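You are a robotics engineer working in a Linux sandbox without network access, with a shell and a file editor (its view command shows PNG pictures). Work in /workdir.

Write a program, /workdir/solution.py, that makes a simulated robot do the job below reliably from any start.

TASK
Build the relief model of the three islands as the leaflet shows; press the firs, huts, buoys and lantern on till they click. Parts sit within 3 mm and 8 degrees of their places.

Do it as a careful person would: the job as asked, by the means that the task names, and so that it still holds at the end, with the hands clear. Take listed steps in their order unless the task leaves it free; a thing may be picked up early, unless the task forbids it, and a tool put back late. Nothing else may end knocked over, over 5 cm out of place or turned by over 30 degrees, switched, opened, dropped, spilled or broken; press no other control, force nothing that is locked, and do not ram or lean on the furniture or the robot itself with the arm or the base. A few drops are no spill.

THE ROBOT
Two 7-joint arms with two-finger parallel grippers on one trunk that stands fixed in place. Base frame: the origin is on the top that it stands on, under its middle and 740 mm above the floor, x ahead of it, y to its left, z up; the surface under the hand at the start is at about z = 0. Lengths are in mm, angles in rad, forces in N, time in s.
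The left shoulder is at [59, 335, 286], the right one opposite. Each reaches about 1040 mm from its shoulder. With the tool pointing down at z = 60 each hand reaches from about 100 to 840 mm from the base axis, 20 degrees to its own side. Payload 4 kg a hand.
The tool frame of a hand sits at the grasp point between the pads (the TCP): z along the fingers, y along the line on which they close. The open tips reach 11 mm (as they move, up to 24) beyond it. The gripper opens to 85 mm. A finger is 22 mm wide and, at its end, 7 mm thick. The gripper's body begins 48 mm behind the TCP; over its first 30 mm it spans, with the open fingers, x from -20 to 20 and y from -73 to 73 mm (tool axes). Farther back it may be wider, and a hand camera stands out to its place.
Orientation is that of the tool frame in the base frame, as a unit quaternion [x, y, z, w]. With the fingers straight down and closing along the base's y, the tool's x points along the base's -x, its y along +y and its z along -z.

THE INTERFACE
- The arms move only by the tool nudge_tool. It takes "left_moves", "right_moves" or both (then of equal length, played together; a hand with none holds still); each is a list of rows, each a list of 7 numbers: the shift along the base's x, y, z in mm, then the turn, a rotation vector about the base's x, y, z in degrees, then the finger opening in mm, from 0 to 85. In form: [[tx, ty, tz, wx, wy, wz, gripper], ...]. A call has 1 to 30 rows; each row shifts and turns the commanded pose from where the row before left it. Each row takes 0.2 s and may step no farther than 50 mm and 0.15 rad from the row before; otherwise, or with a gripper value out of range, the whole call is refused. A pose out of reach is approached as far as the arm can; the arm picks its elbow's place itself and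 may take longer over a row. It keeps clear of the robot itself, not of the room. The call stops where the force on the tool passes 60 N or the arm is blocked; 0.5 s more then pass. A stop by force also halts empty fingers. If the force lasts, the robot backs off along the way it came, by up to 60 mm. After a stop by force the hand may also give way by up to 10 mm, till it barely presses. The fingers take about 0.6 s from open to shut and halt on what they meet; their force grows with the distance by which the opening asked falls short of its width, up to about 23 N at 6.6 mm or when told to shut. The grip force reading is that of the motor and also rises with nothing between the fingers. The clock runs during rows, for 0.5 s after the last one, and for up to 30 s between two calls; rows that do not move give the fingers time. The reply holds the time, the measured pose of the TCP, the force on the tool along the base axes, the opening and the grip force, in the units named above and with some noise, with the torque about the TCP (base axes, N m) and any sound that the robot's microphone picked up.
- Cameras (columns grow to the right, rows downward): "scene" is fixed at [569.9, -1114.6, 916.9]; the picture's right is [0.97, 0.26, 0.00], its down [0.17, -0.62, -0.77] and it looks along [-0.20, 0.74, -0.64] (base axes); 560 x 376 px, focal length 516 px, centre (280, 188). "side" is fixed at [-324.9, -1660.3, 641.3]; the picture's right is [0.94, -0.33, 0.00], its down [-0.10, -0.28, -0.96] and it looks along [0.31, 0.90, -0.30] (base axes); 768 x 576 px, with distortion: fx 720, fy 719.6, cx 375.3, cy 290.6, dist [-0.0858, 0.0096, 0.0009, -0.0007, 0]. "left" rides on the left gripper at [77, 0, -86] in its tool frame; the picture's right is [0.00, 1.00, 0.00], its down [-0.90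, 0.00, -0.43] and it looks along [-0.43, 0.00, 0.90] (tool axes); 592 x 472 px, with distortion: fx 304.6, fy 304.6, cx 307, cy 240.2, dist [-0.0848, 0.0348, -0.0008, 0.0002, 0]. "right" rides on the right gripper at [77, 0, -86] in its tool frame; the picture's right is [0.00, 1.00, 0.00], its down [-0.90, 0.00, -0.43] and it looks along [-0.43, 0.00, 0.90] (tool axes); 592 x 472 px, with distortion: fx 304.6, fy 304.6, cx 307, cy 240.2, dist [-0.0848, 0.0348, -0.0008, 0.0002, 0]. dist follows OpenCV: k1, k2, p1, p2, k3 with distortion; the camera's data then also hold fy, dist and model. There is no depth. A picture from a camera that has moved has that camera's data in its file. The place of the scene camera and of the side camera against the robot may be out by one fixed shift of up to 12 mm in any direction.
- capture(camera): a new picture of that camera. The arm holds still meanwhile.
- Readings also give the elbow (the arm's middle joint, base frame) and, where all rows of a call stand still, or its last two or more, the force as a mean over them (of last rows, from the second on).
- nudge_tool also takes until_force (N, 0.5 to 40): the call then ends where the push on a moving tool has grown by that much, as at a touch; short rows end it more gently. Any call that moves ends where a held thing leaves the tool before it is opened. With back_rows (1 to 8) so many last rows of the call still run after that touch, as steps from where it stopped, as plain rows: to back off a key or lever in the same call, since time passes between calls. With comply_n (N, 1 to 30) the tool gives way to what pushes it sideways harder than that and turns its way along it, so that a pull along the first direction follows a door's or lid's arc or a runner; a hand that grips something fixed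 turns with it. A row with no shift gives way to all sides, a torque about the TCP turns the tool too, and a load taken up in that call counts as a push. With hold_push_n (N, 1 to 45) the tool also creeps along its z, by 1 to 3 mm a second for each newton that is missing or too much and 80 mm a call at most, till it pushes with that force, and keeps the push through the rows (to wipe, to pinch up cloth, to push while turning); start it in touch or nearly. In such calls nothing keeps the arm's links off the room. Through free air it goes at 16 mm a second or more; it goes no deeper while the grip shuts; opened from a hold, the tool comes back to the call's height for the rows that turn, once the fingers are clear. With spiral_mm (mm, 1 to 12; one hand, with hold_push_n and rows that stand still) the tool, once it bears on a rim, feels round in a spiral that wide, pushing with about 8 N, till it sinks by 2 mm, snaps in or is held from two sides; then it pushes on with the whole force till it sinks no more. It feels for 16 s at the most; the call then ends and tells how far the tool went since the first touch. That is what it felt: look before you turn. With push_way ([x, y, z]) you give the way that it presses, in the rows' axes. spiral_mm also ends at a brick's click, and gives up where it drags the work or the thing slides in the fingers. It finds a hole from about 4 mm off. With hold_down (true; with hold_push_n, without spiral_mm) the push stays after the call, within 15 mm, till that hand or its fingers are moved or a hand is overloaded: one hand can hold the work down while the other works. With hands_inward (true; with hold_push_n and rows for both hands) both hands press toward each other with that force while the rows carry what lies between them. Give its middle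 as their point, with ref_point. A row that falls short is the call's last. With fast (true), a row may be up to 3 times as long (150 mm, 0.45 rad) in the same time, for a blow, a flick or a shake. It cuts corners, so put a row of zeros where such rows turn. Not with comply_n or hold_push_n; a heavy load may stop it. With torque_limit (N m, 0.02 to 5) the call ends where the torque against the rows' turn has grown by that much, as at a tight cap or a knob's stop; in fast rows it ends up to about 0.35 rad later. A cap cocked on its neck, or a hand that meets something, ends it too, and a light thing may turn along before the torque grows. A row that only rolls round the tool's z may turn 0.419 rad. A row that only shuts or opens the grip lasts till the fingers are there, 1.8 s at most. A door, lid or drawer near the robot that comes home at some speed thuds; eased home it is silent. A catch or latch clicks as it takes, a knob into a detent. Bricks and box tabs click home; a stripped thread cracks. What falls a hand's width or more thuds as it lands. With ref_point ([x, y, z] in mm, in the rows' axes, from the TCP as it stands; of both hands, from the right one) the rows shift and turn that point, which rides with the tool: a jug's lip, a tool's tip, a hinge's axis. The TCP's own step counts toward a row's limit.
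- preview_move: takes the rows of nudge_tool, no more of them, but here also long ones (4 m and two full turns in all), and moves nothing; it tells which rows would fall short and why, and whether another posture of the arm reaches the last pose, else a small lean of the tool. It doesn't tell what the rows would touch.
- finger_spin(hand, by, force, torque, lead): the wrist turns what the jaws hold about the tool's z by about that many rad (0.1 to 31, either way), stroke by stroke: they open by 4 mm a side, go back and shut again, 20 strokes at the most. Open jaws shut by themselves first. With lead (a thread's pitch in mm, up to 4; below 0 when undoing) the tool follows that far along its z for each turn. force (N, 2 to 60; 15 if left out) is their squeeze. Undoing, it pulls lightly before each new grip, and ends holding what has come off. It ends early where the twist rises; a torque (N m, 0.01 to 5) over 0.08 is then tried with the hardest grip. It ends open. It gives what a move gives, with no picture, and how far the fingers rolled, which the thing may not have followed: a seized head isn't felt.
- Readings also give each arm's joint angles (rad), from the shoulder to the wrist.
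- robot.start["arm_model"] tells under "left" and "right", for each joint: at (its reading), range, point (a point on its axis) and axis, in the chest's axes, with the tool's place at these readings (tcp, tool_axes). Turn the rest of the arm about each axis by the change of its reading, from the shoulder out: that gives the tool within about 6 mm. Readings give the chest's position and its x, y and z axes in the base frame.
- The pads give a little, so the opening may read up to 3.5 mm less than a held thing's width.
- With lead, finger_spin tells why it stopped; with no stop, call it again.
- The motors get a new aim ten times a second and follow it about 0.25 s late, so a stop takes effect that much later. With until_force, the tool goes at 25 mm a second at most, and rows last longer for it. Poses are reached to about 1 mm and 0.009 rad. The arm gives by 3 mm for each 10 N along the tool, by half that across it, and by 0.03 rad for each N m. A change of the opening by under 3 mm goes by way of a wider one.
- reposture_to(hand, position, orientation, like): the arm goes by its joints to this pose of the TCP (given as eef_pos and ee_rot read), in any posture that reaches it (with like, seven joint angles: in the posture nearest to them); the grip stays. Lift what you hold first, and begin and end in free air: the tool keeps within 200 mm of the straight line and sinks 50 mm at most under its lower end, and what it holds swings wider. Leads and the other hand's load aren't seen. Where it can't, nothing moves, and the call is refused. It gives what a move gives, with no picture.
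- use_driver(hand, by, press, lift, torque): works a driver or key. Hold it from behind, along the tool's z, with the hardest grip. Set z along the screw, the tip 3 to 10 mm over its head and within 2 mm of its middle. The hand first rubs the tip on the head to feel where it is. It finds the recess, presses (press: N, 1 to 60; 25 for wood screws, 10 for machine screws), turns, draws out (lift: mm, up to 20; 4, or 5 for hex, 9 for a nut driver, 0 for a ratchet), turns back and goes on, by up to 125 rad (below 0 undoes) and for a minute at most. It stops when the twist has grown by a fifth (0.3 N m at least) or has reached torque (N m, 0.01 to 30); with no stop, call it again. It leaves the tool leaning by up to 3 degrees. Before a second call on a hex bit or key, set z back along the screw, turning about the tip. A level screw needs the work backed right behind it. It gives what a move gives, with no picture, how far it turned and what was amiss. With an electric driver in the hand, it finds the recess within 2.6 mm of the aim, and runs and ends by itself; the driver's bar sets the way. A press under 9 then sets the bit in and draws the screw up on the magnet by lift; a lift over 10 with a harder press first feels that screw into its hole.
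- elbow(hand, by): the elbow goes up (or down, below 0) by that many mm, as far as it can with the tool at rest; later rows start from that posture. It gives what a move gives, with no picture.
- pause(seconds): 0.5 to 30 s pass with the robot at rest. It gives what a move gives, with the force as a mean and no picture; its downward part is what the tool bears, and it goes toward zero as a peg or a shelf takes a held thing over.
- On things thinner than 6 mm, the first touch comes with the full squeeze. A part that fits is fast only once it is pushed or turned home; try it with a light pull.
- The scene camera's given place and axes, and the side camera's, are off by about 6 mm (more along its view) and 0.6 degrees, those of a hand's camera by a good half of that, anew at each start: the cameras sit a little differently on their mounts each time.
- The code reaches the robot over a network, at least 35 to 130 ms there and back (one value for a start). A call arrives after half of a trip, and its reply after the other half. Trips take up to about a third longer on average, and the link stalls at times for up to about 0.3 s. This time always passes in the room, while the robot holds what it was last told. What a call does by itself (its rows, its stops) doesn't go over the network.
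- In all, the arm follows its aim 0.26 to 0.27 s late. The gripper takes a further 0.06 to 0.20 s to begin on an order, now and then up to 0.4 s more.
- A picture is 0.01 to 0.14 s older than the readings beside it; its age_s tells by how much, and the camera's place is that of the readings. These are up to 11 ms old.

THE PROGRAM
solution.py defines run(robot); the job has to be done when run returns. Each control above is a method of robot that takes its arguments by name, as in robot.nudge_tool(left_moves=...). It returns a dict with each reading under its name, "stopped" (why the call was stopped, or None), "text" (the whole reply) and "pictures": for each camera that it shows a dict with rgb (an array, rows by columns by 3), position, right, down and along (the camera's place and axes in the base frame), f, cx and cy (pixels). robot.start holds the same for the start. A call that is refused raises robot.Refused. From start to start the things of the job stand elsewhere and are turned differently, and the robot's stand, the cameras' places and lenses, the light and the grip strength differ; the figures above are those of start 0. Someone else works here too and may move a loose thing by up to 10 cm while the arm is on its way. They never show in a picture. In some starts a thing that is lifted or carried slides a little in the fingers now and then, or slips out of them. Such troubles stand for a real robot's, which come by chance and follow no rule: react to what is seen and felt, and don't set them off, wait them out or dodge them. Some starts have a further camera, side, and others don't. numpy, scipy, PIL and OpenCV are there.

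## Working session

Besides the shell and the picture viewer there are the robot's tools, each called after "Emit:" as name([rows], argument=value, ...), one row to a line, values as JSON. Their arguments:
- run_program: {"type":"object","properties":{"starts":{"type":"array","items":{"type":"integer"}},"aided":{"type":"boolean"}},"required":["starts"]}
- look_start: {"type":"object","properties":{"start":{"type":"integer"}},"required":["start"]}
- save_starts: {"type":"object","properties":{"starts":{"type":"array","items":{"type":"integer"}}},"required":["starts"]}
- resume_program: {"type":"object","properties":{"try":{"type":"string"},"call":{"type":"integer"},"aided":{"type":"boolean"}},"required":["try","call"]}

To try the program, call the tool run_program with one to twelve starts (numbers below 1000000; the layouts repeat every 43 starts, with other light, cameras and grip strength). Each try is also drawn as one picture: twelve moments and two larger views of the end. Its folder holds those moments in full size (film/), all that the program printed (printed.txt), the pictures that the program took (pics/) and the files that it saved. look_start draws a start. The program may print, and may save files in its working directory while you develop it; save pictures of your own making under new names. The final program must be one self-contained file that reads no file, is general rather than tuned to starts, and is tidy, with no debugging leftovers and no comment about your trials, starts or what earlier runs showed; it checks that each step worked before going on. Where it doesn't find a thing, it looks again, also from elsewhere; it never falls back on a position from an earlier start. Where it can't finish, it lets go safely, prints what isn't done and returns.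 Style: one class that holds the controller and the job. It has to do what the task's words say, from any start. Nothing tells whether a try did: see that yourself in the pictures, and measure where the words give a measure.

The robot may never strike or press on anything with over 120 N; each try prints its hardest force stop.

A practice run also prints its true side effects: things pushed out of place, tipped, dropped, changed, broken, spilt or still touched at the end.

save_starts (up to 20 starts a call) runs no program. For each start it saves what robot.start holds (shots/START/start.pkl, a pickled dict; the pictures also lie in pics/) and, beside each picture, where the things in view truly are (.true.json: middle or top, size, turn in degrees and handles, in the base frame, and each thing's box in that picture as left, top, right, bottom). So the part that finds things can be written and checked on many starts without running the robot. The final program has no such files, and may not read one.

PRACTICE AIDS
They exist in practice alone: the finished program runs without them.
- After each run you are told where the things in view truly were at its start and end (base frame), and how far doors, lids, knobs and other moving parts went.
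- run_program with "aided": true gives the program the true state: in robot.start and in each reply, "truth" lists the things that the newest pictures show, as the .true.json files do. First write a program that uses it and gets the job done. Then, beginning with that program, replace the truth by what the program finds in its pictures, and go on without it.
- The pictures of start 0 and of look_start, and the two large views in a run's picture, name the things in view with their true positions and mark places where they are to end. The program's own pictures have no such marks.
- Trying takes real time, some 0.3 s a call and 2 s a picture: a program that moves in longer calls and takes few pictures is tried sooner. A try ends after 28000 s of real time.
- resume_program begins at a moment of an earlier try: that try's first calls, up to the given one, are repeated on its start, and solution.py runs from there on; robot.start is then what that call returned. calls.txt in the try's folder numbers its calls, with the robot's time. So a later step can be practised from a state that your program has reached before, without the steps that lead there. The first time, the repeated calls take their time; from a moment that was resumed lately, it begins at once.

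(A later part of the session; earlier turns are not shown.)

Emit:
run_program(starts=[5047,5048,5049,5050,5051,5052,5053,5054,5055,5056,5057,5058])

```text
start 5047: the program ran to its end; ended at 909 s after 424 calls; force stops 0; side effects: none; picture: runs/038_start5047/film.png
truly, at the start (base frame, mm): blue sea board middle [335.0, 11.0, 52.0], turned -90.0 degrees; long sand layer middle [179.0, -253.0, 6.0], turned -109.0 degrees; long meadow layer middle [488.0, 40.0, 6.0], turned -83.0 degrees; long forest layer middle [340.0, 200.0, 6.0], turned 178.0 degrees; long hilltop layer middle [404.0, 323.0, 6.0], turned -79.0 degrees; round sand layer middle [265.0, 335.0, 6.0], turned -38.0 degrees; round meadow layer middle [160.0, -10.0, 6.0], turned 19.0 degrees; round rock layer middle [390.0, -236.0, 6.0], turned -151.0 degrees; oval sand layer middle [476.0, 200.0, 6.0], turned -92.0 degrees; oval meadow layer middle [323.0, -332.0, 6.0], turned 125.0 degrees; lighthouse tower middle [412.0, -332.0, 22.0], turned 7.0 degrees; orange model boat middle [124.0, 121.0, 10.0], turned -177.0 degrees; purple model boat middle [198.0, 149.0, 10.0], turned -19.0 degrees; model fir middle [179.0, -105.0, 19.0], turned -74.0 degrees; model fir middle [543.0, 263.0, 19.0], turned 153.0 degrees; model fir middle [497.0, -165.0, 19.0], turned -94.0 degrees
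truly, at the end (base frame, mm): blue sea board middle [335.0, 11.0, 52.0], turned -90.0 degrees; long sand layer middle [382.0, 50.0, 24.0], turned -80.0 degrees; long meadow layer middle [383.0, 48.0, 35.0], turned -80.0 degrees; long forest layer middle [379.0, 65.0, 46.0], turned -80.0 degrees; long hilltop layer middle [379.0, 66.0, 57.0], turned -80.0 degrees; round sand layer middle [324.0, -77.0, 24.0], turned -28.0 degrees; round meadow layer middle [325.0, -77.0, 35.0], turned -28.0 degrees; round rock layer middle [325.0, -77.0, 46.0], turned -27.0 degrees; oval sand layer middle [285.0, 79.0, 24.0], turned -98.0 degrees; oval meadow layer middle [286.0, 78.0, 35.0], turned -98.0 degrees; lighthouse tower middle [334.0, -81.0, 73.0], turned -172.0 degrees; orange model boat middle [270.0, -17.0, 28.0], turned -78.0 degrees; purple model boat middle [406.0, -86.0, 28.0], turned 82.0 degrees; model fir middle [391.0, 3.0, 59.0], turned -40.0 degrees; model fir middle [376.0, 84.0, 82.0], turned -58.0 degrees; model fir middle [382.0, 49.0, 82.0], turned -73.0 degrees
Setback: the hut cannot be put on with this grip.
The model is built.

start 5048: the program ran to its end; ended at 1391 s after 596 calls; force stops 0; side effects: none; picture: runs/038_start5048/film.png
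truly, at the start (base frame, mm): blue sea board middle [332.0, -220.0, 52.0], turned -90.0 degrees; long sand layer middle [187.0, -494.0, 6.0], turned -9.0 degrees; long meadow layer middle [482.0, -224.0, 6.0], turned -88.0 degrees; long forest layer middle [360.0, -10.0, 6.0], turned 76.0 degrees; long hilltop layer middle [234.0, 89.0, 6.0], turned -46.0 degrees; round sand layer middle [131.0, -5.0, 6.0], turned -171.0 degrees; round meadow layer middle [329.0, -439.0, 6.0], turned -92.0 degrees; round rock layer middle [456.0, -489.0, 6.0], turned -168.0 degrees; oval sand layer middle [473.0, -40.0, 6.0], turned -87.0 degrees; oval meadow layer middle [471.0, -376.0, 6.0], turned -102.0 degrees; lighthouse tower middle [262.0, -416.0, 22.0], turned 65.0 degrees; orange model boat middle [352.0, 137.0, 10.0], turned 175.0 degrees; purple model boat middle [87.0, 99.0, 10.0], turned -150.0 degrees; model fir middle [177.0, -610.0, 19.0], turned 30.0 degrees; model fir middle [191.0, 211.0, 19.0], turned 94.0 degrees; model fir middle [408.0, -595.0, 19.0], turned 174.0 degrees
truly, at the end (base frame, mm): blue sea board middle [332.0, -220.0, 52.0], turned -90.0 degrees; long sand layer middle [379.0, -182.0, 24.0], turned -80.0 degrees; long meadow layer middle [379.0, -183.0, 35.0], turned -80.0 degrees; long forest layer middle [376.0, -166.0, 46.0], turned -80.0 degrees; long hilltop layer middle [376.0, -165.0, 57.0], turned -80.0 degrees; round sand layer middle [320.0, -308.0, 24.0], turned -28.0 degrees; round meadow layer middle [321.0, -308.0, 35.0], turned -28.0 degrees; round rock layer middle [322.0, -309.0, 46.0], turned -28.0 degrees; oval sand layer middle [282.0, -152.0, 24.0], turned -98.0 degrees; oval meadow layer middle [282.0, -153.0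, 35.0], turned -98.0 degrees; lighthouse tower middle [330.0, -313.0, 73.0], turned -157.0 degrees; orange model boat middle [266.0, -249.0, 28.0], turned -79.0 degrees; purple model boat middle [402.0, -318.0, 28.0], turned 81.0 degrees; model fir middle [379.0, -183.0, 82.0], turned 132.0 degrees; model fir middle [373.0, -148.0, 82.0], turned 139.0 degrees; model fir middle [387.0, -228.0, 59.0], turned -91.0 degrees
Setback: the lantern left the fingers.
The model is built.

start 5049: the program ran to its end; ended at 831 s after 398 calls; force stops 0; side effects: none; picture: runs/038_start5049/film.png
truly, at the start (base frame, mm): blue sea board middle [332.0, -620.0, 52.0], turned -90.0 degrees; long sand layer middle [108.0, -847.0, 6.0], turned -45.0 degrees; long meadow layer middle [476.0, -628.0, 6.0], turned -84.0 degrees; long forest layer middle [502.0, -299.0, 6.0], turned 64.0 degrees; long hilltop layer middle [390.0, -409.0, 6.0], turned 29.0 degrees; round sand layer middle [115.0, -441.0, 6.0], turned 165.0 degrees; round meadow layer middle [159.0, -597.0, 6.0], turned 33.0 degrees; round rock layer middle [439.0, -1001.0, 6.0], turned -47.0 degrees; oval sand layer middle [478.0, -455.0, 6.0], turned -93.0 degrees; oval meadow layer middle [402.0, -830.0, 6.0], turned -119.0 degrees; lighthouse tower middle [149.0, -699.0, 22.0], turned -16.0 degrees; orange model boat middle [188.0, -301.0, 10.0], turned -27.0 degrees; purple model boat middle [255.0, -369.0, 10.0], turned 117.0 degrees; model fir middle [260.0, -897.0, 19.0], turned 97.0 degrees; model fir middle [353.0, -272.0, 19.0], turned 14.0 degrees; model fir middle [374.0, -947.0, 19.0], turned 132.0 degrees
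truly, at the end (base frame, mm): blue sea board middle [331.0, -620.0, 52.0], turned -90.0 degrees; long sand layer middle [378.0, -583.0, 24.0], turned -80.0 degrees; long meadow layer middle [379.0, -583.0, 35.0], turned -80.0 degrees; long forest layer middle [375.0, -566.0, 46.0], turned -80.0 degrees; long hilltop layer middle [375.0, -565.0, 57.0], turned -80.0 degrees; round sand layer middle [319.0, -708.0, 24.0], turned -28.0 degrees; round meadow layer middle [320.0, -708.0, 35.0], turned -28.0 degrees; round rock layer middle [321.0, -709.0, 46.0], turned -27.0 degrees; oval sand layer middle [282.0, -552.0, 24.0], turned -98.0 degrees; oval meadow layer middle [282.0, -553.0, 35.0], turned -98.0 degrees; lighthouse tower middle [329.0, -713.0, 73.0], turned -171.0 degrees; orange model boat middle [266.0, -649.0, 28.0], turned -78.0 degrees; purple model boat middle [401.0, -718.0, 28.0], turned 81.0 degrees; model fir middle [386.0, -628.0, 59.0], turned 140.0 degrees; model fir middle [372.0, -548.0, 82.0], turned 103.0 degrees; model fir middle [379.0, -583.0, 82.0], turned -175.0 degrees
The model is built.

start 5050: the program ran to its end; ended at 917 s after 460 calls; force stops 0; side effects: none; picture: runs/038_start5050/film.png
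truly, at the start (base frame, mm): blue sea board middle [258.0, -513.0, 52.0], turned -165.0 degrees; long sand layer middle [138.0, -845.0, 6.0], turned -173.0 degrees; long meadow layer middle [466.0, -571.0, 6.0], turned -98.0 degrees; long forest layer middle [322.0, -260.0, 6.0], turned -64.0 degrees; long hilltop layer middle [191.0, -277.0, 6.0], turned -165.0 degrees; round sand layer middle [66.0, -157.0, 6.0], turned -43.0 degrees; round meadow layer middle [228.0, -985.0, 6.0], turned 151.0 degrees; round rock layer middle [464.0, -755.0, 6.0], turned -54.0 degrees; oval sand layer middle [472.0, -370.0, 6.0], turned -101.0 degrees; oval meadow layer middle [477.0, -893.0, 6.0], turned 137.0 degrees; lighthouse tower middle [113.0, -747.0, 22.0], turned -42.0 degrees; orange model boat middle [629.0, -234.0, 10.0], turned 5.0 degrees; purple model boat middle [458.0, -125.0, 10.0], turned -71.0 degrees; model fir middle [206.0, -696.0, 19.0], turned 108.0 degrees; model fir middle [214.0, -348.0, 19.0], turned 177.0 degrees; model fir middle [376.0, -815.0, 19.0], turned -115.0 degrees
truly, at the end (base frame, mm): blue sea board middle [257.0, -514.0, 52.0], turned -165.0 degrees; long sand layer middle [306.0, -549.0, 24.0], turned -155.0 degrees; long meadow layer middle [305.0, -549.0, 35.0], turned -155.0 degrees; long forest layer middle [320.0, -542.0, 46.0], turned -155.0 degrees; long hilltop layer middle [322.0, -542.0, 57.0], turned -155.0 degrees; round sand layer middle [169.0, -526.0, 24.0], turned -102.0 degrees; round meadow layer middle [169.0, -527.0, 35.0], turned -102.0 degrees; round rock layer middle [168.0, -528.0, 46.0], turned -102.0 degrees; oval sand layer middle [309.0, -448.0, 24.0], turned -173.0 degrees; oval meadow layer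 middle [309.0, -449.0, 35.0], turned -172.0 degrees; lighthouse tower middle [167.0, -537.0, 73.0], turned 41.0 degrees; orange model boat middle [211.0, -459.0, 28.0], turned -152.0 degrees; purple model boat middle [181.0, -608.0, 28.0], turned 8.0 degrees; model fir middle [263.0, -569.0, 59.0], turned 136.0 degrees; model fir middle [305.0, -550.0, 82.0], turned -34.0 degrees; model fir middle [338.0, -534.0, 82.0], turned -154.0 degrees
Setback: the fingers did not close on the long sand.
Setback: the left camera could not be calibrated.
The model is built.

start 5051: the program ran to its end; ended at 958 s after 448 calls; force stops 0; side effects: none; picture: runs/038_start5051/film.png
truly, at the start (base frame, mm): blue sea board middle [343.0, -212.0, 52.0], turned -90.0 degrees; long sand layer middle [126.0, -466.0, 6.0], turned 14.0 degrees; long meadow layer middle [189.0, -152.0, 6.0], turned -91.0 degrees; long forest layer middle [308.0, 20.0, 6.0], turned -111.0 degrees; long hilltop layer middle [159.0, 102.0, 6.0], turned -176.0 degrees; round sand layer middle [155.0, 15.0, 6.0], turned -177.0 degrees; round meadow layer middle [415.0, -592.0, 6.0], turned 15.0 degrees; round rock layer middle [271.0, -493.0, 6.0], turned -125.0 degrees; oval sand layer middle [482.0, -59.0, 6.0], turned -91.0 degrees; oval meadow layer middle [485.0, -344.0, 6.0], turned -92.0 degrees; lighthouse tower middle [564.0, -532.0, 22.0], turned -91.0 degrees; orange model boat middle [411.0, 178.0, 10.0], turned -148.0 degrees; purple model boat middle [571.0, 43.0, 10.0], turned -69.0 degrees; model fir middle [203.0, -587.0, 19.0], turned 58.0 degrees; model fir middle [237.0, 89.0, 19.0], turned 176.0 degrees; model fir middle [521.0, -518.0, 19.0],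 turned 58.0 degrees
truly, at the end (base frame, mm): blue sea board middle [342.0, -211.0, 52.0], turned -90.0 degrees; long sand layer middle [389.0, -173.0, 24.0], turned -79.0 degrees; long meadow layer middle [388.0, -174.0, 35.0], turned -80.0 degrees; long forest layer middle [386.0, -157.0, 46.0], turned -80.0 degrees; long hilltop layer middle [385.0, -155.0, 57.0], turned -80.0 degrees; round sand layer middle [330.0, -299.0, 24.0], turned -28.0 degrees; round meadow layer middle [331.0, -299.0, 35.0], turned -27.0 degrees; round rock layer middle [332.0, -300.0, 46.0], turned -27.0 degrees; oval sand layer middle [291.0, -144.0, 24.0], turned -98.0 degrees; oval meadow layer middle [292.0, -144.0, 35.0], turned -98.0 degrees; lighthouse tower middle [340.0, -304.0, 73.0], turned -113.0 degrees; orange model boat middle [277.0, -240.0, 28.0], turned -78.0 degrees; purple model boat middle [413.0, -308.0, 28.0], turned 82.0 degrees; model fir middle [382.0, -138.0, 82.0], turned -143.0 degrees; model fir middle [389.0, -174.0, 82.0], turned -131.0 degrees; model fir middle [397.0, -219.0, 59.0], turned 101.0 degrees
Setback: the fingers did not close on the round rock.
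The model is built.

start 5052: the program ran to its end; ended at 901 s after 419 calls; force stops 0; side effects: none; picture: runs/038_start5052/film.png
truly, at the start (base frame, mm): blue sea board middle [328.0, -318.0, 52.0], turned -89.0 degrees; long sand layer middle [53.0, -511.0, 6.0], turned 59.0 degrees; long meadow layer middle [470.0, -305.0, 6.0], turned -87.0 degrees; long forest layer middle [213.0, -118.0, 6.0], turned -166.0 degrees; long hilltop layer middle [328.0, -92.0, 6.0], turned -118.0 degrees; round sand layer middle [161.0, -275.0, 6.0], turned 96.0 degrees; round meadow layer middle [423.0, -654.0, 6.0], turned 83.0 degrees; round rock layer middle [126.0, -740.0, 6.0], turned 174.0 degrees; oval sand layer middle [484.0, -160.0, 6.0], turned -91.0 degrees; oval meadow layer middle [245.0, -622.0, 6.0], turned 103.0 degrees; lighthouse tower middle [494.0, -522.0, 22.0], turned 59.0 degrees; orange model boat middle [387.0, 29.0, 10.0], turned 63.0 degrees; purple model boat middle [404.0, -55.0, 10.0], turned 129.0 degrees; model fir middle [299.0, -516.0, 19.0], turned -55.0 degrees; model fir middle [114.0, -132.0, 19.0], turned -95.0 degrees; model fir middle [170.0, -462.0, 19.0], turned 117.0 degrees
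truly, at the end (base frame, mm): blue sea board middle [328.0, -318.0, 52.0], turned -88.0 degrees; long sand layer middle [374.0, -278.0, 24.0], turned -78.0 degrees; long meadow layer middle [374.0, -279.0, 35.0], turned -79.0 degrees; long forest layer middle [370.0, -262.0, 46.0], turned -78.0 degrees; long hilltop layer middle [370.0, -261.0, 57.0], turned -79.0 degrees; round sand layer middle [318.0, -405.0, 24.0], turned -27.0 degrees; round meadow layer middle [319.0, -407.0, 35.0], turned -26.0 degrees; round rock layer middle [320.0, -406.0, 46.0], turned -26.0 degrees; oval sand layer middle [276.0, -251.0, 24.0], turned -97.0 degrees; oval meadow layer middle [276.0, -251.0, 35.0], turned -96.0 degrees; lighthouse tower middle [328.0, -410.0, 73.0], turned 60.0 degrees; orange model boat middle [263.0, -348.0, 28.0], turned -77.0 degrees; purple model boat middle [401.0, -414.0, 28.0], turned 84.0 degrees; model fir middle [383.0, -324.0, 59.0], turned 37.0 degrees; model fir middle [367.0, -244.0, 82.0], turned 73.0 degrees; model fir middle [374.0, -279.0, 82.0], turned 155.0 degrees
The model is built.

start 5053: the program ran to its end; ended at 923 s after 426 calls; force stops 0; side effects: none; picture: runs/038_start5053/film.png
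truly, at the start (base frame, mm): blue sea board middle [343.0, 97.0, 52.0], turned -91.0 degrees; long sand layer middle [161.0, -172.0, 6.0], turned -172.0 degrees; long meadow layer middle [494.0, 79.0, 6.0], turned -80.0 degrees; long forest layer middle [400.0, 438.0, 6.0], turned -113.0 degrees; long hilltop layer middle [223.0, 283.0, 6.0], turned -14.0 degrees; round sand layer middle [61.0, 480.0, 6.0], turned 1.0 degrees; round meadow layer middle [243.0, -281.0, 6.0], turned 173.0 degrees; round rock layer middle [493.0, -33.0, 6.0], turned -176.0 degrees; oval sand layer middle [492.0, 295.0, 6.0], turned -82.0 degrees; oval meadow layer middle [454.0, -303.0, 6.0], turned 8.0 degrees; lighthouse tower middle [355.0, -112.0, 22.0], turned -135.0 degrees; orange model boat middle [550.0, 418.0, 10.0], turned 126.0 degrees; purple model boat middle [212.0, 423.0, 10.0], turned 43.0 degrees; model fir middle [117.0, 12.0, 19.0], turned -175.0 degrees; model fir middle [151.0, 93.0, 19.0], turned -117.0 degrees; model fir middle [189.0, 45.0, 19.0], turned -107.0 degrees
truly, at the end (base frame, mm): blue sea board middle [342.0, 97.0, 52.0], turned -91.0 degrees; long sand layer middle [390.0, 134.0, 24.0], turned -81.0 degrees; long meadow layer middle [390.0, 133.0, 35.0], turned -81.0 degrees; long forest layer middle [388.0, 150.0, 46.0], turned -82.0 degrees; long hilltop layer middle [387.0, 151.0, 57.0], turned -81.0 degrees; round sand layer middle [328.0, 9.0, 24.0], turned -29.0 degrees; round meadow layer middle [329.0, 9.0, 35.0], turned -29.0 degrees; round rock layer middle [329.0, 9.0, 46.0], turned -29.0 degrees; oval sand layer middle [293.0, 166.0, 24.0], turned -99.0 degrees; oval meadow layer middle [294.0, 165.0, 35.0], turned -99.0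 degrees; lighthouse tower middle [338.0, 5.0, 73.0], turned 52.0 degrees; orange model boat middle [276.0, 70.0, 28.0], turned -79.0 degrees; purple model boat middle [410.0, -2.0, 28.0], turned 81.0 degrees; model fir middle [385.0, 169.0, 82.0], turned 41.0 degrees; model fir middle [390.0, 133.0, 82.0], turned -106.0 degrees; model fir middle [397.0, 88.0, 59.0], turned -90.0 degrees
Setback: the fingers did not close on the purple boat.
The model is built.

start 5054: the program ran to its end; ended at 1051 s after 474 calls; force stops 0; side effects: none; picture: runs/038_start5054/film.png
truly, at the start (base frame, mm): blue sea board middle [332.0, -420.0, 52.0], turned -90.0 degrees; long sand layer middle [136.0, -676.0, 6.0], turned -176.0 degrees; long meadow layer middle [489.0, -407.0, 6.0], turned -90.0 degrees; long forest layer middle [305.0, -193.0, 6.0], turned -15.0 degrees; long hilltop layer middle [415.0, -149.0, 6.0], turned 159.0 degrees; round sand layer middle [176.0, -263.0, 6.0], turned -69.0 degrees; round meadow layer middle [230.0, -782.0, 6.0], turned -150.0 degrees; round rock layer middle [178.0, -465.0, 6.0], turned -105.0 degrees; oval sand layer middle [484.0, -260.0, 6.0], turned -91.0 degrees; oval meadow layer middle [582.0, -740.0, 6.0], turned 86.0 degrees; lighthouse tower middle [519.0, -702.0, 22.0], turned -111.0 degrees; orange model boat middle [546.0, -160.0, 10.0], turned 90.0 degrees; purple model boat middle [275.0, -48.0, 10.0], turned -25.0 degrees; model fir middle [368.0, -644.0, 19.0], turned 94.0 degrees; model fir middle [159.0, -23.0, 19.0], turned 4.0 degrees; model fir middle [326.0, -644.0, 19.0], turned 49.0 degrees
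truly, at the end (base frame, mm): blue sea board middle [333.0, -420.0, 52.0], turned -90.0 degrees; long sand layer middle [379.0, -382.0, 24.0], turned -79.0 degrees; long meadow layer middle [379.0, -383.0, 35.0], turned -80.0 degrees; long forest layer middle [376.0, -366.0, 46.0], turned -80.0 degrees; long hilltop layer middle [376.0, -365.0, 57.0], turned -80.0 degrees; round sand layer middle [321.0, -508.0, 24.0], turned -27.0 degrees; round meadow layer middle [322.0, -509.0, 35.0], turned -27.0 degrees; round rock layer middle [322.0, -509.0, 46.0], turned -27.0 degrees; oval sand layer middle [282.0, -353.0, 24.0], turned -98.0 degrees; oval meadow layer middle [283.0, -354.0, 35.0], turned -98.0 degrees; lighthouse tower middle [331.0, -513.0, 73.0], turned -111.0 degrees; orange model boat middle [267.0, -450.0, 28.0], turned -78.0 degrees; purple model boat middle [403.0, -518.0, 28.0], turned 83.0 degrees; model fir middle [379.0, -383.0, 82.0], turned 166.0 degrees; model fir middle [373.0, -348.0, 82.0], turned 42.0 degrees; model fir middle [388.0, -428.0, 59.0], turned 129.0 degrees
Setback: the round rock left the fingers.
The model is built.

start 5055: the program ran to its end; ended at 951 s after 456 calls; force stops 0; side effects: none; picture: runs/038_start5055/film.png
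truly, at the start (base frame, mm): blue sea board middle [271.0, -170.0, 52.0], turned -86.0 degrees; long sand layer middle [93.0, -453.0, 6.0], turned -173.0 degrees; long meadow layer middle [446.0, -112.0, 6.0], turned -75.0 degrees; long forest layer middle [425.0, 292.0, 6.0], turned 47.0 degrees; long hilltop layer middle [374.0, 94.0, 6.0], turned -119.0 degrees; round sand layer middle [262.0, 191.0, 6.0], turned 91.0 degrees; round meadow layer middle [292.0, -425.0, 6.0], turned 76.0 degrees; round rock layer middle [465.0, -237.0, 6.0], turned 12.0 degrees; oval sand layer middle [459.0, 108.0, 6.0], turned -96.0 degrees; oval meadow layer middle [501.0, -492.0, 6.0], turned 125.0 degrees; lighthouse tower middle [103.0, -76.0, 22.0], turned 67.0 degrees; orange model boat middle [85.0, 211.0, 10.0], turned 125.0 degrees; purple model boat middle [156.0, 103.0, 10.0], turned 61.0 degrees; model fir middle [375.0, -583.0, 19.0], turned -24.0 degrees; model fir middle [364.0, 13.0, 19.0], turned -28.0 degrees; model fir middle [319.0, -535.0, 19.0], turned 129.0 degrees
truly, at the end (base frame, mm): blue sea board middle [271.0, -170.0, 52.0], turned -86.0 degrees; long sand layer middle [315.0, -129.0, 24.0], turned -76.0 degrees; long meadow layer middle [316.0, -130.0, 35.0], turned -76.0 degrees; long forest layer middle [311.0, -114.0, 46.0], turned -76.0 degrees; long hilltop layer middle [312.0, -112.0, 57.0], turned -76.0 degrees; round sand layer middle [265.0, -259.0, 24.0], turned -24.0 degrees; round meadow layer middle [266.0, -260.0, 35.0], turned -24.0 degrees; round rock layer middle [267.0, -260.0, 46.0], turned -24.0 degrees; oval sand layer middle [217.0, -106.0, 24.0], turned -94.0 degrees; oval meadow layer middle [217.0, -107.0, 35.0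], turned -93.0 degrees; lighthouse tower middle [275.0, -263.0, 73.0], turned -2.0 degrees; orange model boat middle [208.0, -203.0, 28.0], turned -74.0 degrees; purple model boat middle [348.0, -263.0, 28.0], turned 86.0 degrees; model fir middle [307.0, -95.0, 82.0], turned 131.0 degrees; model fir middle [316.0, -130.0, 82.0], turned 45.0 degrees; model fir middle [327.0, -175.0, 59.0], turned -155.0 degrees
Setback: the oval meadow left the fingers.
The model is built.

start 5056: the program ran to its end; ended at 834 s after 405 calls; force stops 0; side effects: none; picture: runs/038_start5056/film.png
truly, at the start (base frame, mm): blue sea board middle [338.0, -26.0, 52.0], turned -88.0 degrees; long sand layer middle [212.0, -425.0, 6.0], turned 162.0 degrees; long meadow layer middle [498.0, -15.0, 6.0], turned -91.0 degrees; long forest layer middle [458.0, 383.0, 6.0], turned 145.0 degrees; long hilltop layer middle [253.0, 413.0, 6.0], turned -12.0 degrees; round sand layer middle [118.0, 154.0, 6.0], turned -66.0 degrees; round meadow layer middle [119.0, -190.0, 6.0], turned 51.0 degrees; round rock layer middle [500.0, -309.0, 6.0], turned 20.0 degrees; oval sand layer middle [494.0, 143.0, 6.0], turned -84.0 degrees; oval meadow layer middle [507.0, -418.0, 6.0], turned -25.0 degrees; lighthouse tower middle [298.0, -244.0, 22.0], turned 34.0 degrees; orange model boat middle [411.0, 261.0, 10.0], turned -37.0 degrees; purple model boat middle [178.0, -81.0, 10.0], turned 156.0 degrees; model fir middle [382.0, -333.0, 19.0], turned 7.0 degrees; model fir middle [339.0, 158.0, 19.0], turned -130.0 degrees; model fir middle [342.0, -329.0, 19.0], turned 166.0 degrees
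truly, at the end (base frame, mm): blue sea board middle [338.0, -26.0, 52.0], turned -88.0 degrees; long sand layer middle [384.0, 14.0, 24.0], turned -78.0 degrees; long meadow layer middle [384.0, 13.0, 35.0], turned -78.0 degrees; long forest layer middle [381.0, 29.0, 46.0], turned -78.0 degrees; long hilltop layer middle [381.0, 30.0, 57.0], turned -78.0 degrees; round sand layer middle [330.0, -114.0, 24.0], turned -26.0 degrees; round meadow layer middle [331.0, -115.0, 35.0], turned -26.0 degrees; round rock layer middle [332.0, -116.0, 46.0], turned -25.0 degrees; oval sand layer middle [286.0, 40.0, 24.0], turned -96.0 degrees; oval meadow layer middle [286.0, 39.0, 35.0], turned -96.0 degrees; lighthouse tower middle [339.0, -119.0, 73.0], turned -168.0 degrees; orange model boat middle [274.0, -58.0, 28.0], turned -76.0 degrees; purple model boat middle [413.0, -122.0, 28.0], turned 84.0 degrees; model fir middle [377.0, 48.0, 82.0], turned 163.0 degrees; model fir middle [384.0, 13.0, 82.0], turned -133.0 degrees; model fir middle [394.0, -32.0, 59.0], turned -104.0 degrees
The model is built.

start 5057: the program ran to its end; ended at 962 s after 450 calls; force stops 0; side effects: none; picture: runs/038_start5057/film.png
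truly, at the start (base frame, mm): blue sea board middle [308.0, -323.0, 52.0], turned -90.0 degrees; long sand layer middle [147.0, -718.0, 6.0], turned 147.0 degrees; long meadow layer middle [480.0, -320.0, 6.0], turned -77.0 degrees; long forest layer middle [87.0, -186.0, 6.0], turned 104.0 degrees; long hilltop layer middle [381.0, -131.0, 6.0], turned 30.0 degrees; round sand layer middle [235.0, -81.0, 6.0], turned -94.0 degrees; round meadow layer middle [339.0, -550.0, 6.0], turned -117.0 degrees; round rock layer middle [207.0, -510.0, 6.0], turned -152.0 degrees; oval sand layer middle [485.0, -166.0, 6.0], turned -77.0 degrees; oval meadow layer middle [498.0, -463.0, 6.0], turned -79.0 degrees; lighthouse tower middle [441.0, -475.0, 22.0], turned 173.0 degrees; orange model boat middle [239.0, 15.0, 10.0], turned -34.0 degrees; purple model boat middle [363.0, 37.0, 10.0], turned -144.0 degrees; model fir middle [136.0, -493.0, 19.0], turned -136.0 degrees; model fir middle [73.0, 44.0, 19.0], turned -33.0 degrees; model fir middle [113.0, -393.0, 19.0], turned 46.0 degrees
truly, at the end (base frame, mm): blue sea board middle [308.0, -322.0, 52.0], turned -90.0 degrees; long sand layer middle [355.0, -285.0, 24.0], turned -80.0 degrees; long meadow layer middle [355.0, -286.0, 35.0], turned -80.0 degrees; long forest layer middle [353.0, -268.0, 46.0], turned -80.0 degrees; long hilltop layer middle [352.0, -267.0, 57.0], turned -80.0 degrees; round sand layer middle [297.0, -410.0, 24.0], turned -28.0 degrees; round meadow layer middle [298.0, -411.0, 35.0], turned -28.0 degrees; round rock layer middle [298.0, -411.0, 46.0], turned -27.0 degrees; oval sand layer middle [258.0, -254.0, 24.0], turned -97.0 degrees; oval meadow layer middle [258.0,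 -256.0, 35.0], turned -98.0 degrees; lighthouse tower middle [306.0, -415.0, 73.0], turned -46.0 degrees; orange model boat middle [243.0, -352.0, 28.0], turned -78.0 degrees; purple model boat middle [379.0, -420.0, 28.0], turned 82.0 degrees; model fir middle [363.0, -331.0, 59.0], turned 18.0 degrees; model fir middle [349.0, -250.0, 82.0], turned -166.0 degrees; model fir middle [355.0, -285.0, 82.0], turned 13.0 degrees
Setback: the round sand left the fingers.
The model is built.

start 5058: the program ran to its end; ended at 919 s after 436 calls; force stops 0; side effects: none; picture: runs/038_start5058/film.png
truly, at the start (base frame, mm): blue sea board middle [337.0, -22.0, 52.0], turned -88.0 degrees; long sand layer middle [380.0, -452.0, 6.0], turned 5.0 degrees; long meadow layer middle [482.0, -24.0, 6.0], turned -88.0 degrees; long forest layer middle [147.0, 171.0, 6.0], turned 73.0 degrees; long hilltop layer middle [398.0, 198.0, 6.0], turned -29.0 degrees; round sand layer middle [230.0, 280.0, 6.0], turned -96.0 degrees; round meadow layer middle [316.0, -248.0, 6.0], turned -91.0 degrees; round rock layer middle [141.0, -36.0, 6.0], turned -125.0 degrees; oval sand layer middle [482.0, 140.0, 6.0], turned -94.0 degrees; oval meadow layer middle [231.0, -287.0, 6.0], turned 86.0 degrees; lighthouse tower middle [200.0, -167.0, 22.0], turned -125.0 degrees; orange model boat middle [326.0, 295.0, 10.0], turned 92.0 degrees; purple model boat middle [233.0, 167.0, 10.0], turned -64.0 degrees; model fir middle [134.0, -391.0, 19.0], turned -8.0 degrees; model fir middle [141.0, 367.0, 19.0], turned 109.0 degrees; model fir middle [388.0, -272.0, 19.0], turned -66.0 degrees
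truly, at the end (base frame, mm): blue sea board middle [337.0, -23.0, 52.0], turned -88.0 degrees; long sand layer middle [383.0, 17.0, 24.0], turned -78.0 degrees; long meadow layer middle [383.0, 16.0, 35.0], turned -78.0 degrees; long forest layer middle [380.0, 32.0, 46.0], turned -78.0 degrees; long hilltop layer middle [380.0, 34.0, 57.0], turned -77.0 degrees; round sand layer middle [328.0, -111.0, 24.0], turned -26.0 degrees; round meadow layer middle [329.0, -111.0, 35.0], turned -26.0 degrees; round rock layer middle [330.0, -111.0, 46.0], turned -26.0 degrees; oval sand layer middle [285.0, 44.0, 24.0], turned -96.0 degrees; oval meadow layer middle [285.0, 43.0, 35.0], turned -96.0 degrees; lighthouse tower middle [338.0, -116.0, 73.0], turned -79.0 degrees; orange model boat middle [273.0, -53.0, 28.0], turned -76.0 degrees; purple model boat middle [410.0, -118.0, 28.0], turned 84.0 degrees; model fir middle [383.0, 16.0, 82.0], turned 163.0 degrees; model fir middle [376.0, 51.0, 82.0], turned -7.0 degrees; model fir middle [393.0, -29.0, 59.0], turned 7.0 degrees
Setback: the fir left the fingers.
The model is built.
```

```bash
cd /workdir/dev; cat ends.py; python3 ends.py 038; ls ../runs/038_start5047 ../runs/038_start5047/film; ls ../runs/038_start5047/pics | tail -8
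```

```text
"""ends.py PREFIX: the last hand picture of each try"""
import sys,glob,cv2,numpy as np,re
ims=[]
for d in sorted(glob.glob('../runs/'+sys.argv[1]+'_*')):
    f=sorted(glob.glob(d+'/pics/*.png'),key=lambda p:int(p.split('/')[-1].split('_')[0]))[-int(sys.argv[2]) if len(sys.argv)>2 else -1]
    im=cv2.imread(f)[:400,46:546]; cv2.putText(im,d.split('start')[-1],(5,20),0,.7,(0,0,255),2); ims.append(im)
while len(ims)%4: ims.append(ims[0]*0)
cv2.imwrite('../view/a.png',np.vstack([np.hstack(ims[i:i+4]) for i in range(0,len(ims),4)]))
../runs/038_start5047:
calls.txt
film
film.png
pics
printed.txt
solution.py

../runs/038_start5047/film:
00_0s.png
01_45s.png
02_68s.png
03_103s.png
04_154s.png
05_220s.png
06_274s.png
07_390s.png
08_533s.png
09_704s.png
10_786s.png
11_909s.png
452_right.json
452_right.png
457_right.json
457_right.png
465_right.json
465_right.png
473_right.json
473_right.png
```

View /workdir/view/a.png

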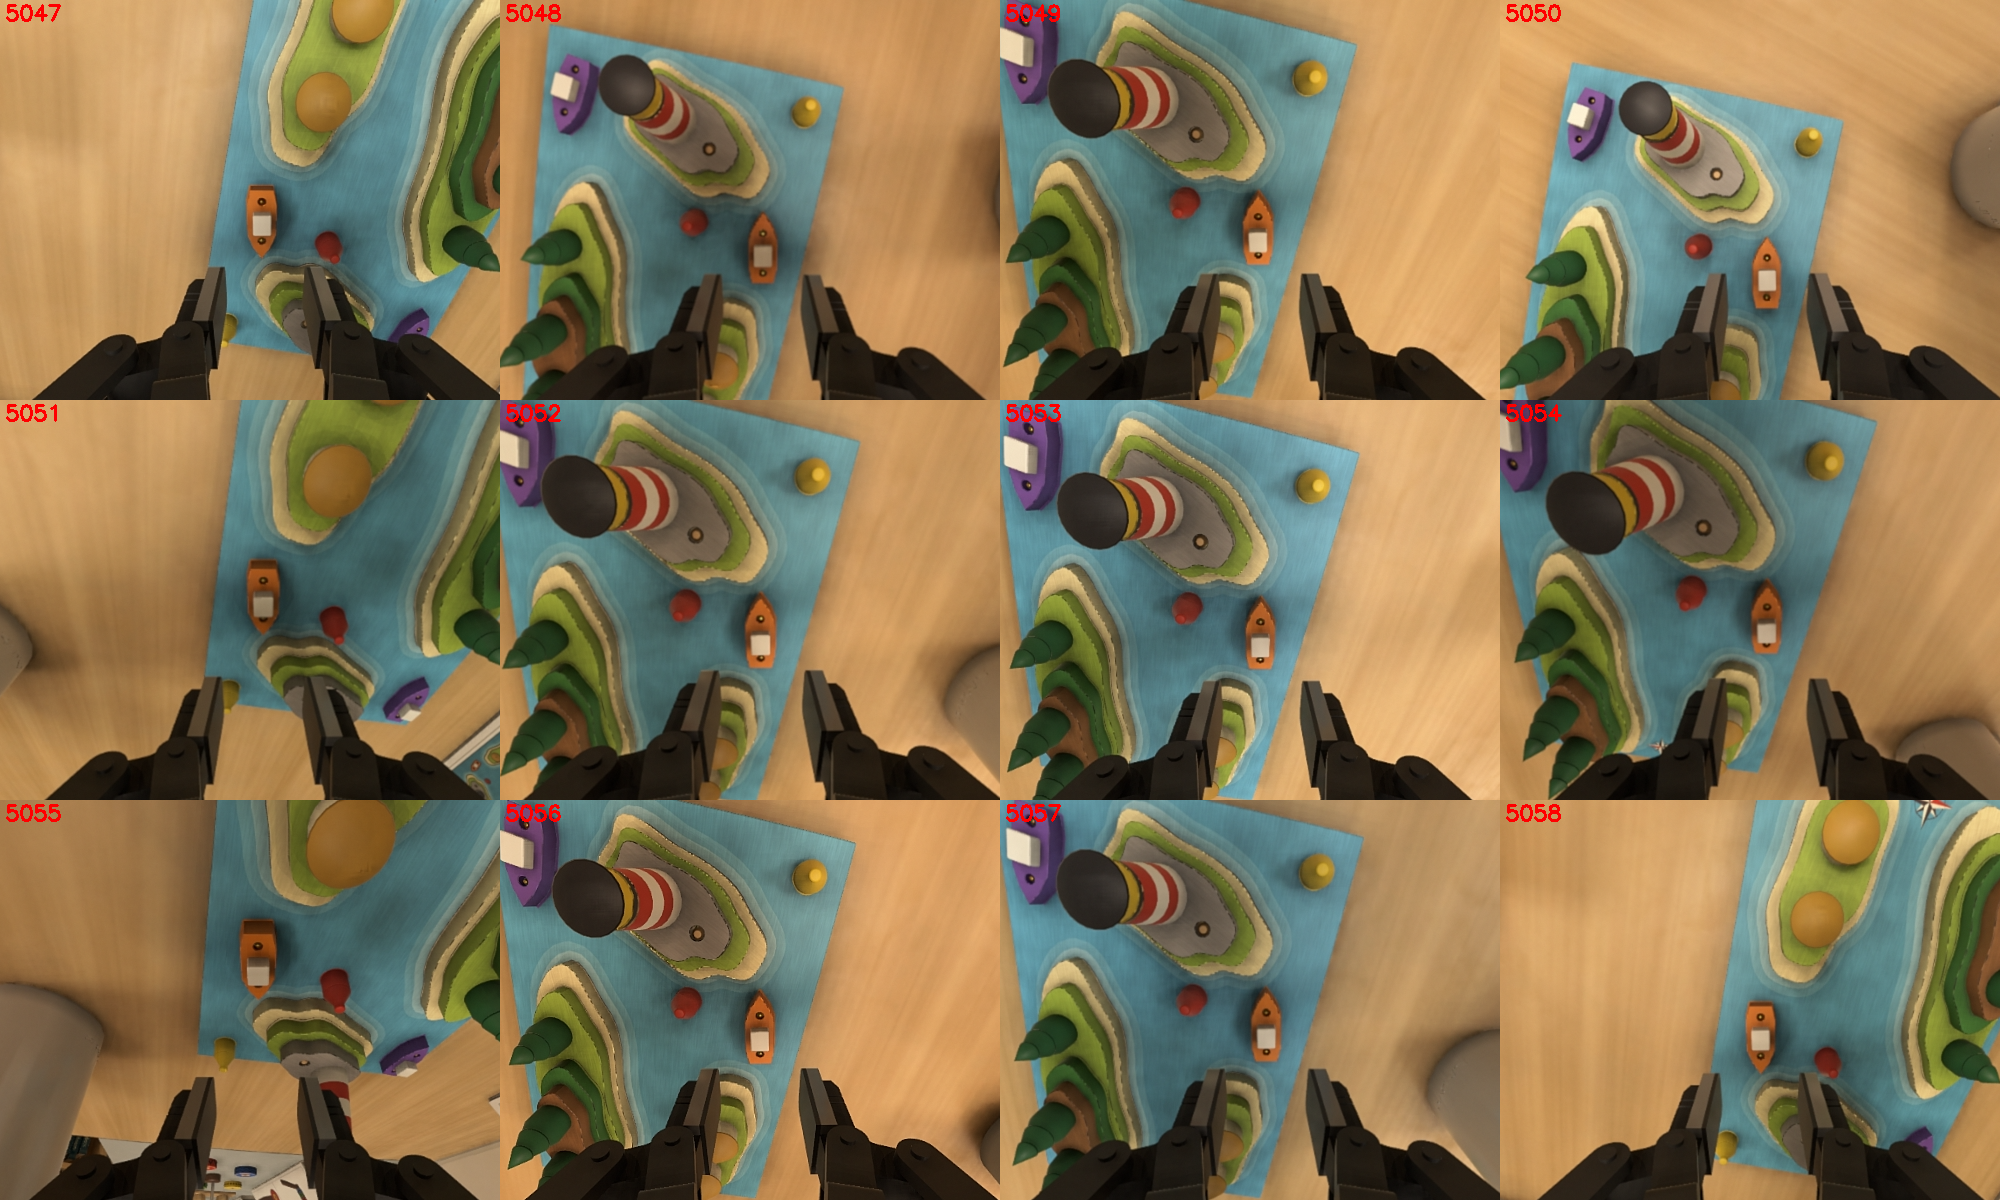

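View /workdir/runs/038_start5048/film.png

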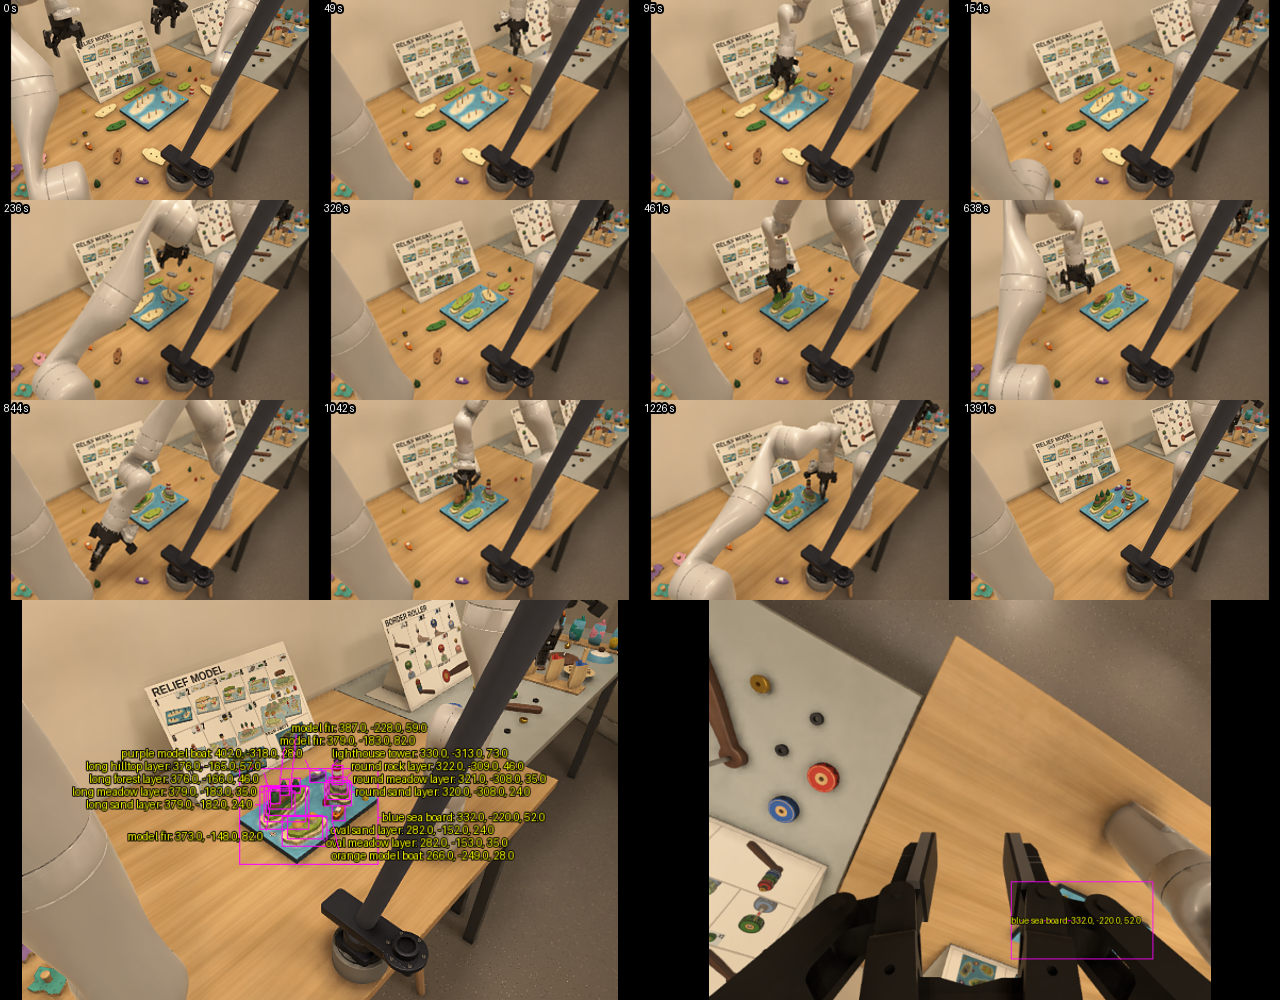

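```bash
cd /workdir; head -c 1500 runs/038_start5047/calls.txt; echo; grep -ci click runs/038_*/calls.txt; grep -n -i "click" solution.py
```

```text
1 5.6 s reposture_to
2 8.6 s reposture_to
3 23.3 s reposture_to
4 23.4 s capture
5 28.9 s reposture_to
6 29.0 s capture
7 34.6 s reposture_to
8 34.7 s capture
9 40.1 s reposture_to
10 40.3 s capture
11 45.2 s reposture_to
12 45.3 s capture
13 49.3 s reposture_to
14 49.4 s capture
15 51.5 s reposture_to
16 51.6 s capture
17 54.9 s reposture_to
18 55.0 s capture
19 57.4 s reposture_to
20 57.5 s capture
21 60.5 s reposture_to
22 63.2 s reposture_to
23 63.3 s capture
24 65.3 s nudge_tool
25 68.1 s reposture_to
26 68.2 s capture
27 69.7 s reposture_to
28 72.1 s nudge_tool
29 74.1 s nudge_tool
30 76.5 s nudge_tool
31 78.3 s nudge_tool
32 80.4 s reposture_to
33 83.5 s reposture_to
34 85.8 s reposture_to
35 85.9 s capture
36 87.5 s reposture_to
37 90.0 s nudge_tool
38 91.4 s nudge_tool
39 92.4 s nudge_tool
40 96.8 s nudge_tool
41 98.2 s nudge_tool
42 102.8 s nudge_tool
43 103.0 s capture
44 113.8 s reposture_to
45 113.9 s capture
46 115.6 s reposture_to
47 118.0 s nudge_tool
48 120.0 s nudge_tool
49 122.4 s nudge_tool
50 126.8 s nudge_tool
51 126.9 s capture
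52 128.0 s reposture_to
53 130.7 s nudge_tool
54 132.1 s nudge_tool
55 133.2 s nudge_tool
56 136.1 s nudge_tool
57 137.4 s nudge_tool
58 141.0 s nudge_tool
59 141.1 s capture
60 143.2 s nudge_tool
61 145.8 s reposture_to
62 145.9 s capture
63 147.6 s reposture_to
64 150.0 s nudge_tool
65 152.0 s nudge_tool
66 154.4 s nudge_tool
67 161.3 s nudge_tool
68 161.4 s capture
69 162.5 s reposture_to
70 164.8 s nudge_tool
71 166.3 s nudge
runs/038_start5047/calls.txt:0
runs/038_start5048/calls.txt:0
runs/038_start5049/calls.txt:0
runs/038_start5050/calls.txt:0
runs/038_start5051/calls.txt:0
runs/038_start5052/calls.txt:0
runs/038_start5053/calls.txt:0
runs/038_start5054/calls.txt:0
runs/038_start5055/calls.txt:0
runs/038_start5056/calls.txt:0
runs/038_start5057/calls.txt:0
runs/038_start5058/calls.txt:0
130:CLICKING = ('lantern', 'fir', 'hut', 'yellow buoy', 'red buoy')
312:                  entry=max(top for _, top in pegs), clicks=kind in CLICKING, done=False,
2159:            pressing = step.clicks and left() < step.entry - 3
2163:        if step.clicks and 'snap' not in self.sounds and left() < 3.5:
2201:        """Checks that the part sits on its seat, and has clicked if it should; else presses it.
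2203:        One view tells a height only roughly, so a click or the touch of a press counts for more.
2210:            clicked = self.sounds.rfind('snap') > self.sounds.rfind('pop')
2211:            sure = clicked if step.clicks else felt < 1.5
2212:            if height < 6 and sure or height < 3 and (presses > 1 or not step.clicks):
```

```bash
cd /workdir; python3 -c "
import cv2,glob
for d in sorted(glob.glob('runs/038_*')):
    f=sorted(glob.glob(d+'/film/*.png'))[-1]; print(f,cv2.imread(f).shape)
"; cat runs/038_start5047/pics/473_right.json
```

```text
runs/038_start5047/film/11_909s.png (400, 640, 3)
runs/038_start5048/film/11_1391s.png (400, 640, 3)
runs/038_start5049/film/11_831s.png (400, 640, 3)
runs/038_start5050/film/11_917s.png (400, 640, 3)
runs/038_start5051/film/11_958s.png (400, 640, 3)
runs/038_start5052/film/11_901s.png (400, 640, 3)
runs/038_start5053/film/11_923s.png (400, 640, 3)
runs/038_start5054/film/11_1051s.png (400, 640, 3)
runs/038_start5055/film/11_951s.png (400, 640, 3)
runs/038_start5056/film/11_834s.png (400, 640, 3)
runs/038_start5057/film/11_962s.png (400, 640, 3)
runs/038_start5058/film/11_919s.png (400, 640, 3)
{"position": [253.8, 55.3, 202.2], "right": [0.9769, 0.2134, 0.008], "down": [0.1894, -0.8831, 0.4292], "along": [0.0987, -0.4177, -0.9032], "f": 304.6, "cx": 307.0, "cy": 240.2, "fy": 304.6, "dist": [-0.0848, 0.0348, -0.0008, 0.0002, 0], "model": "radial", "age_s": 0.03}
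```

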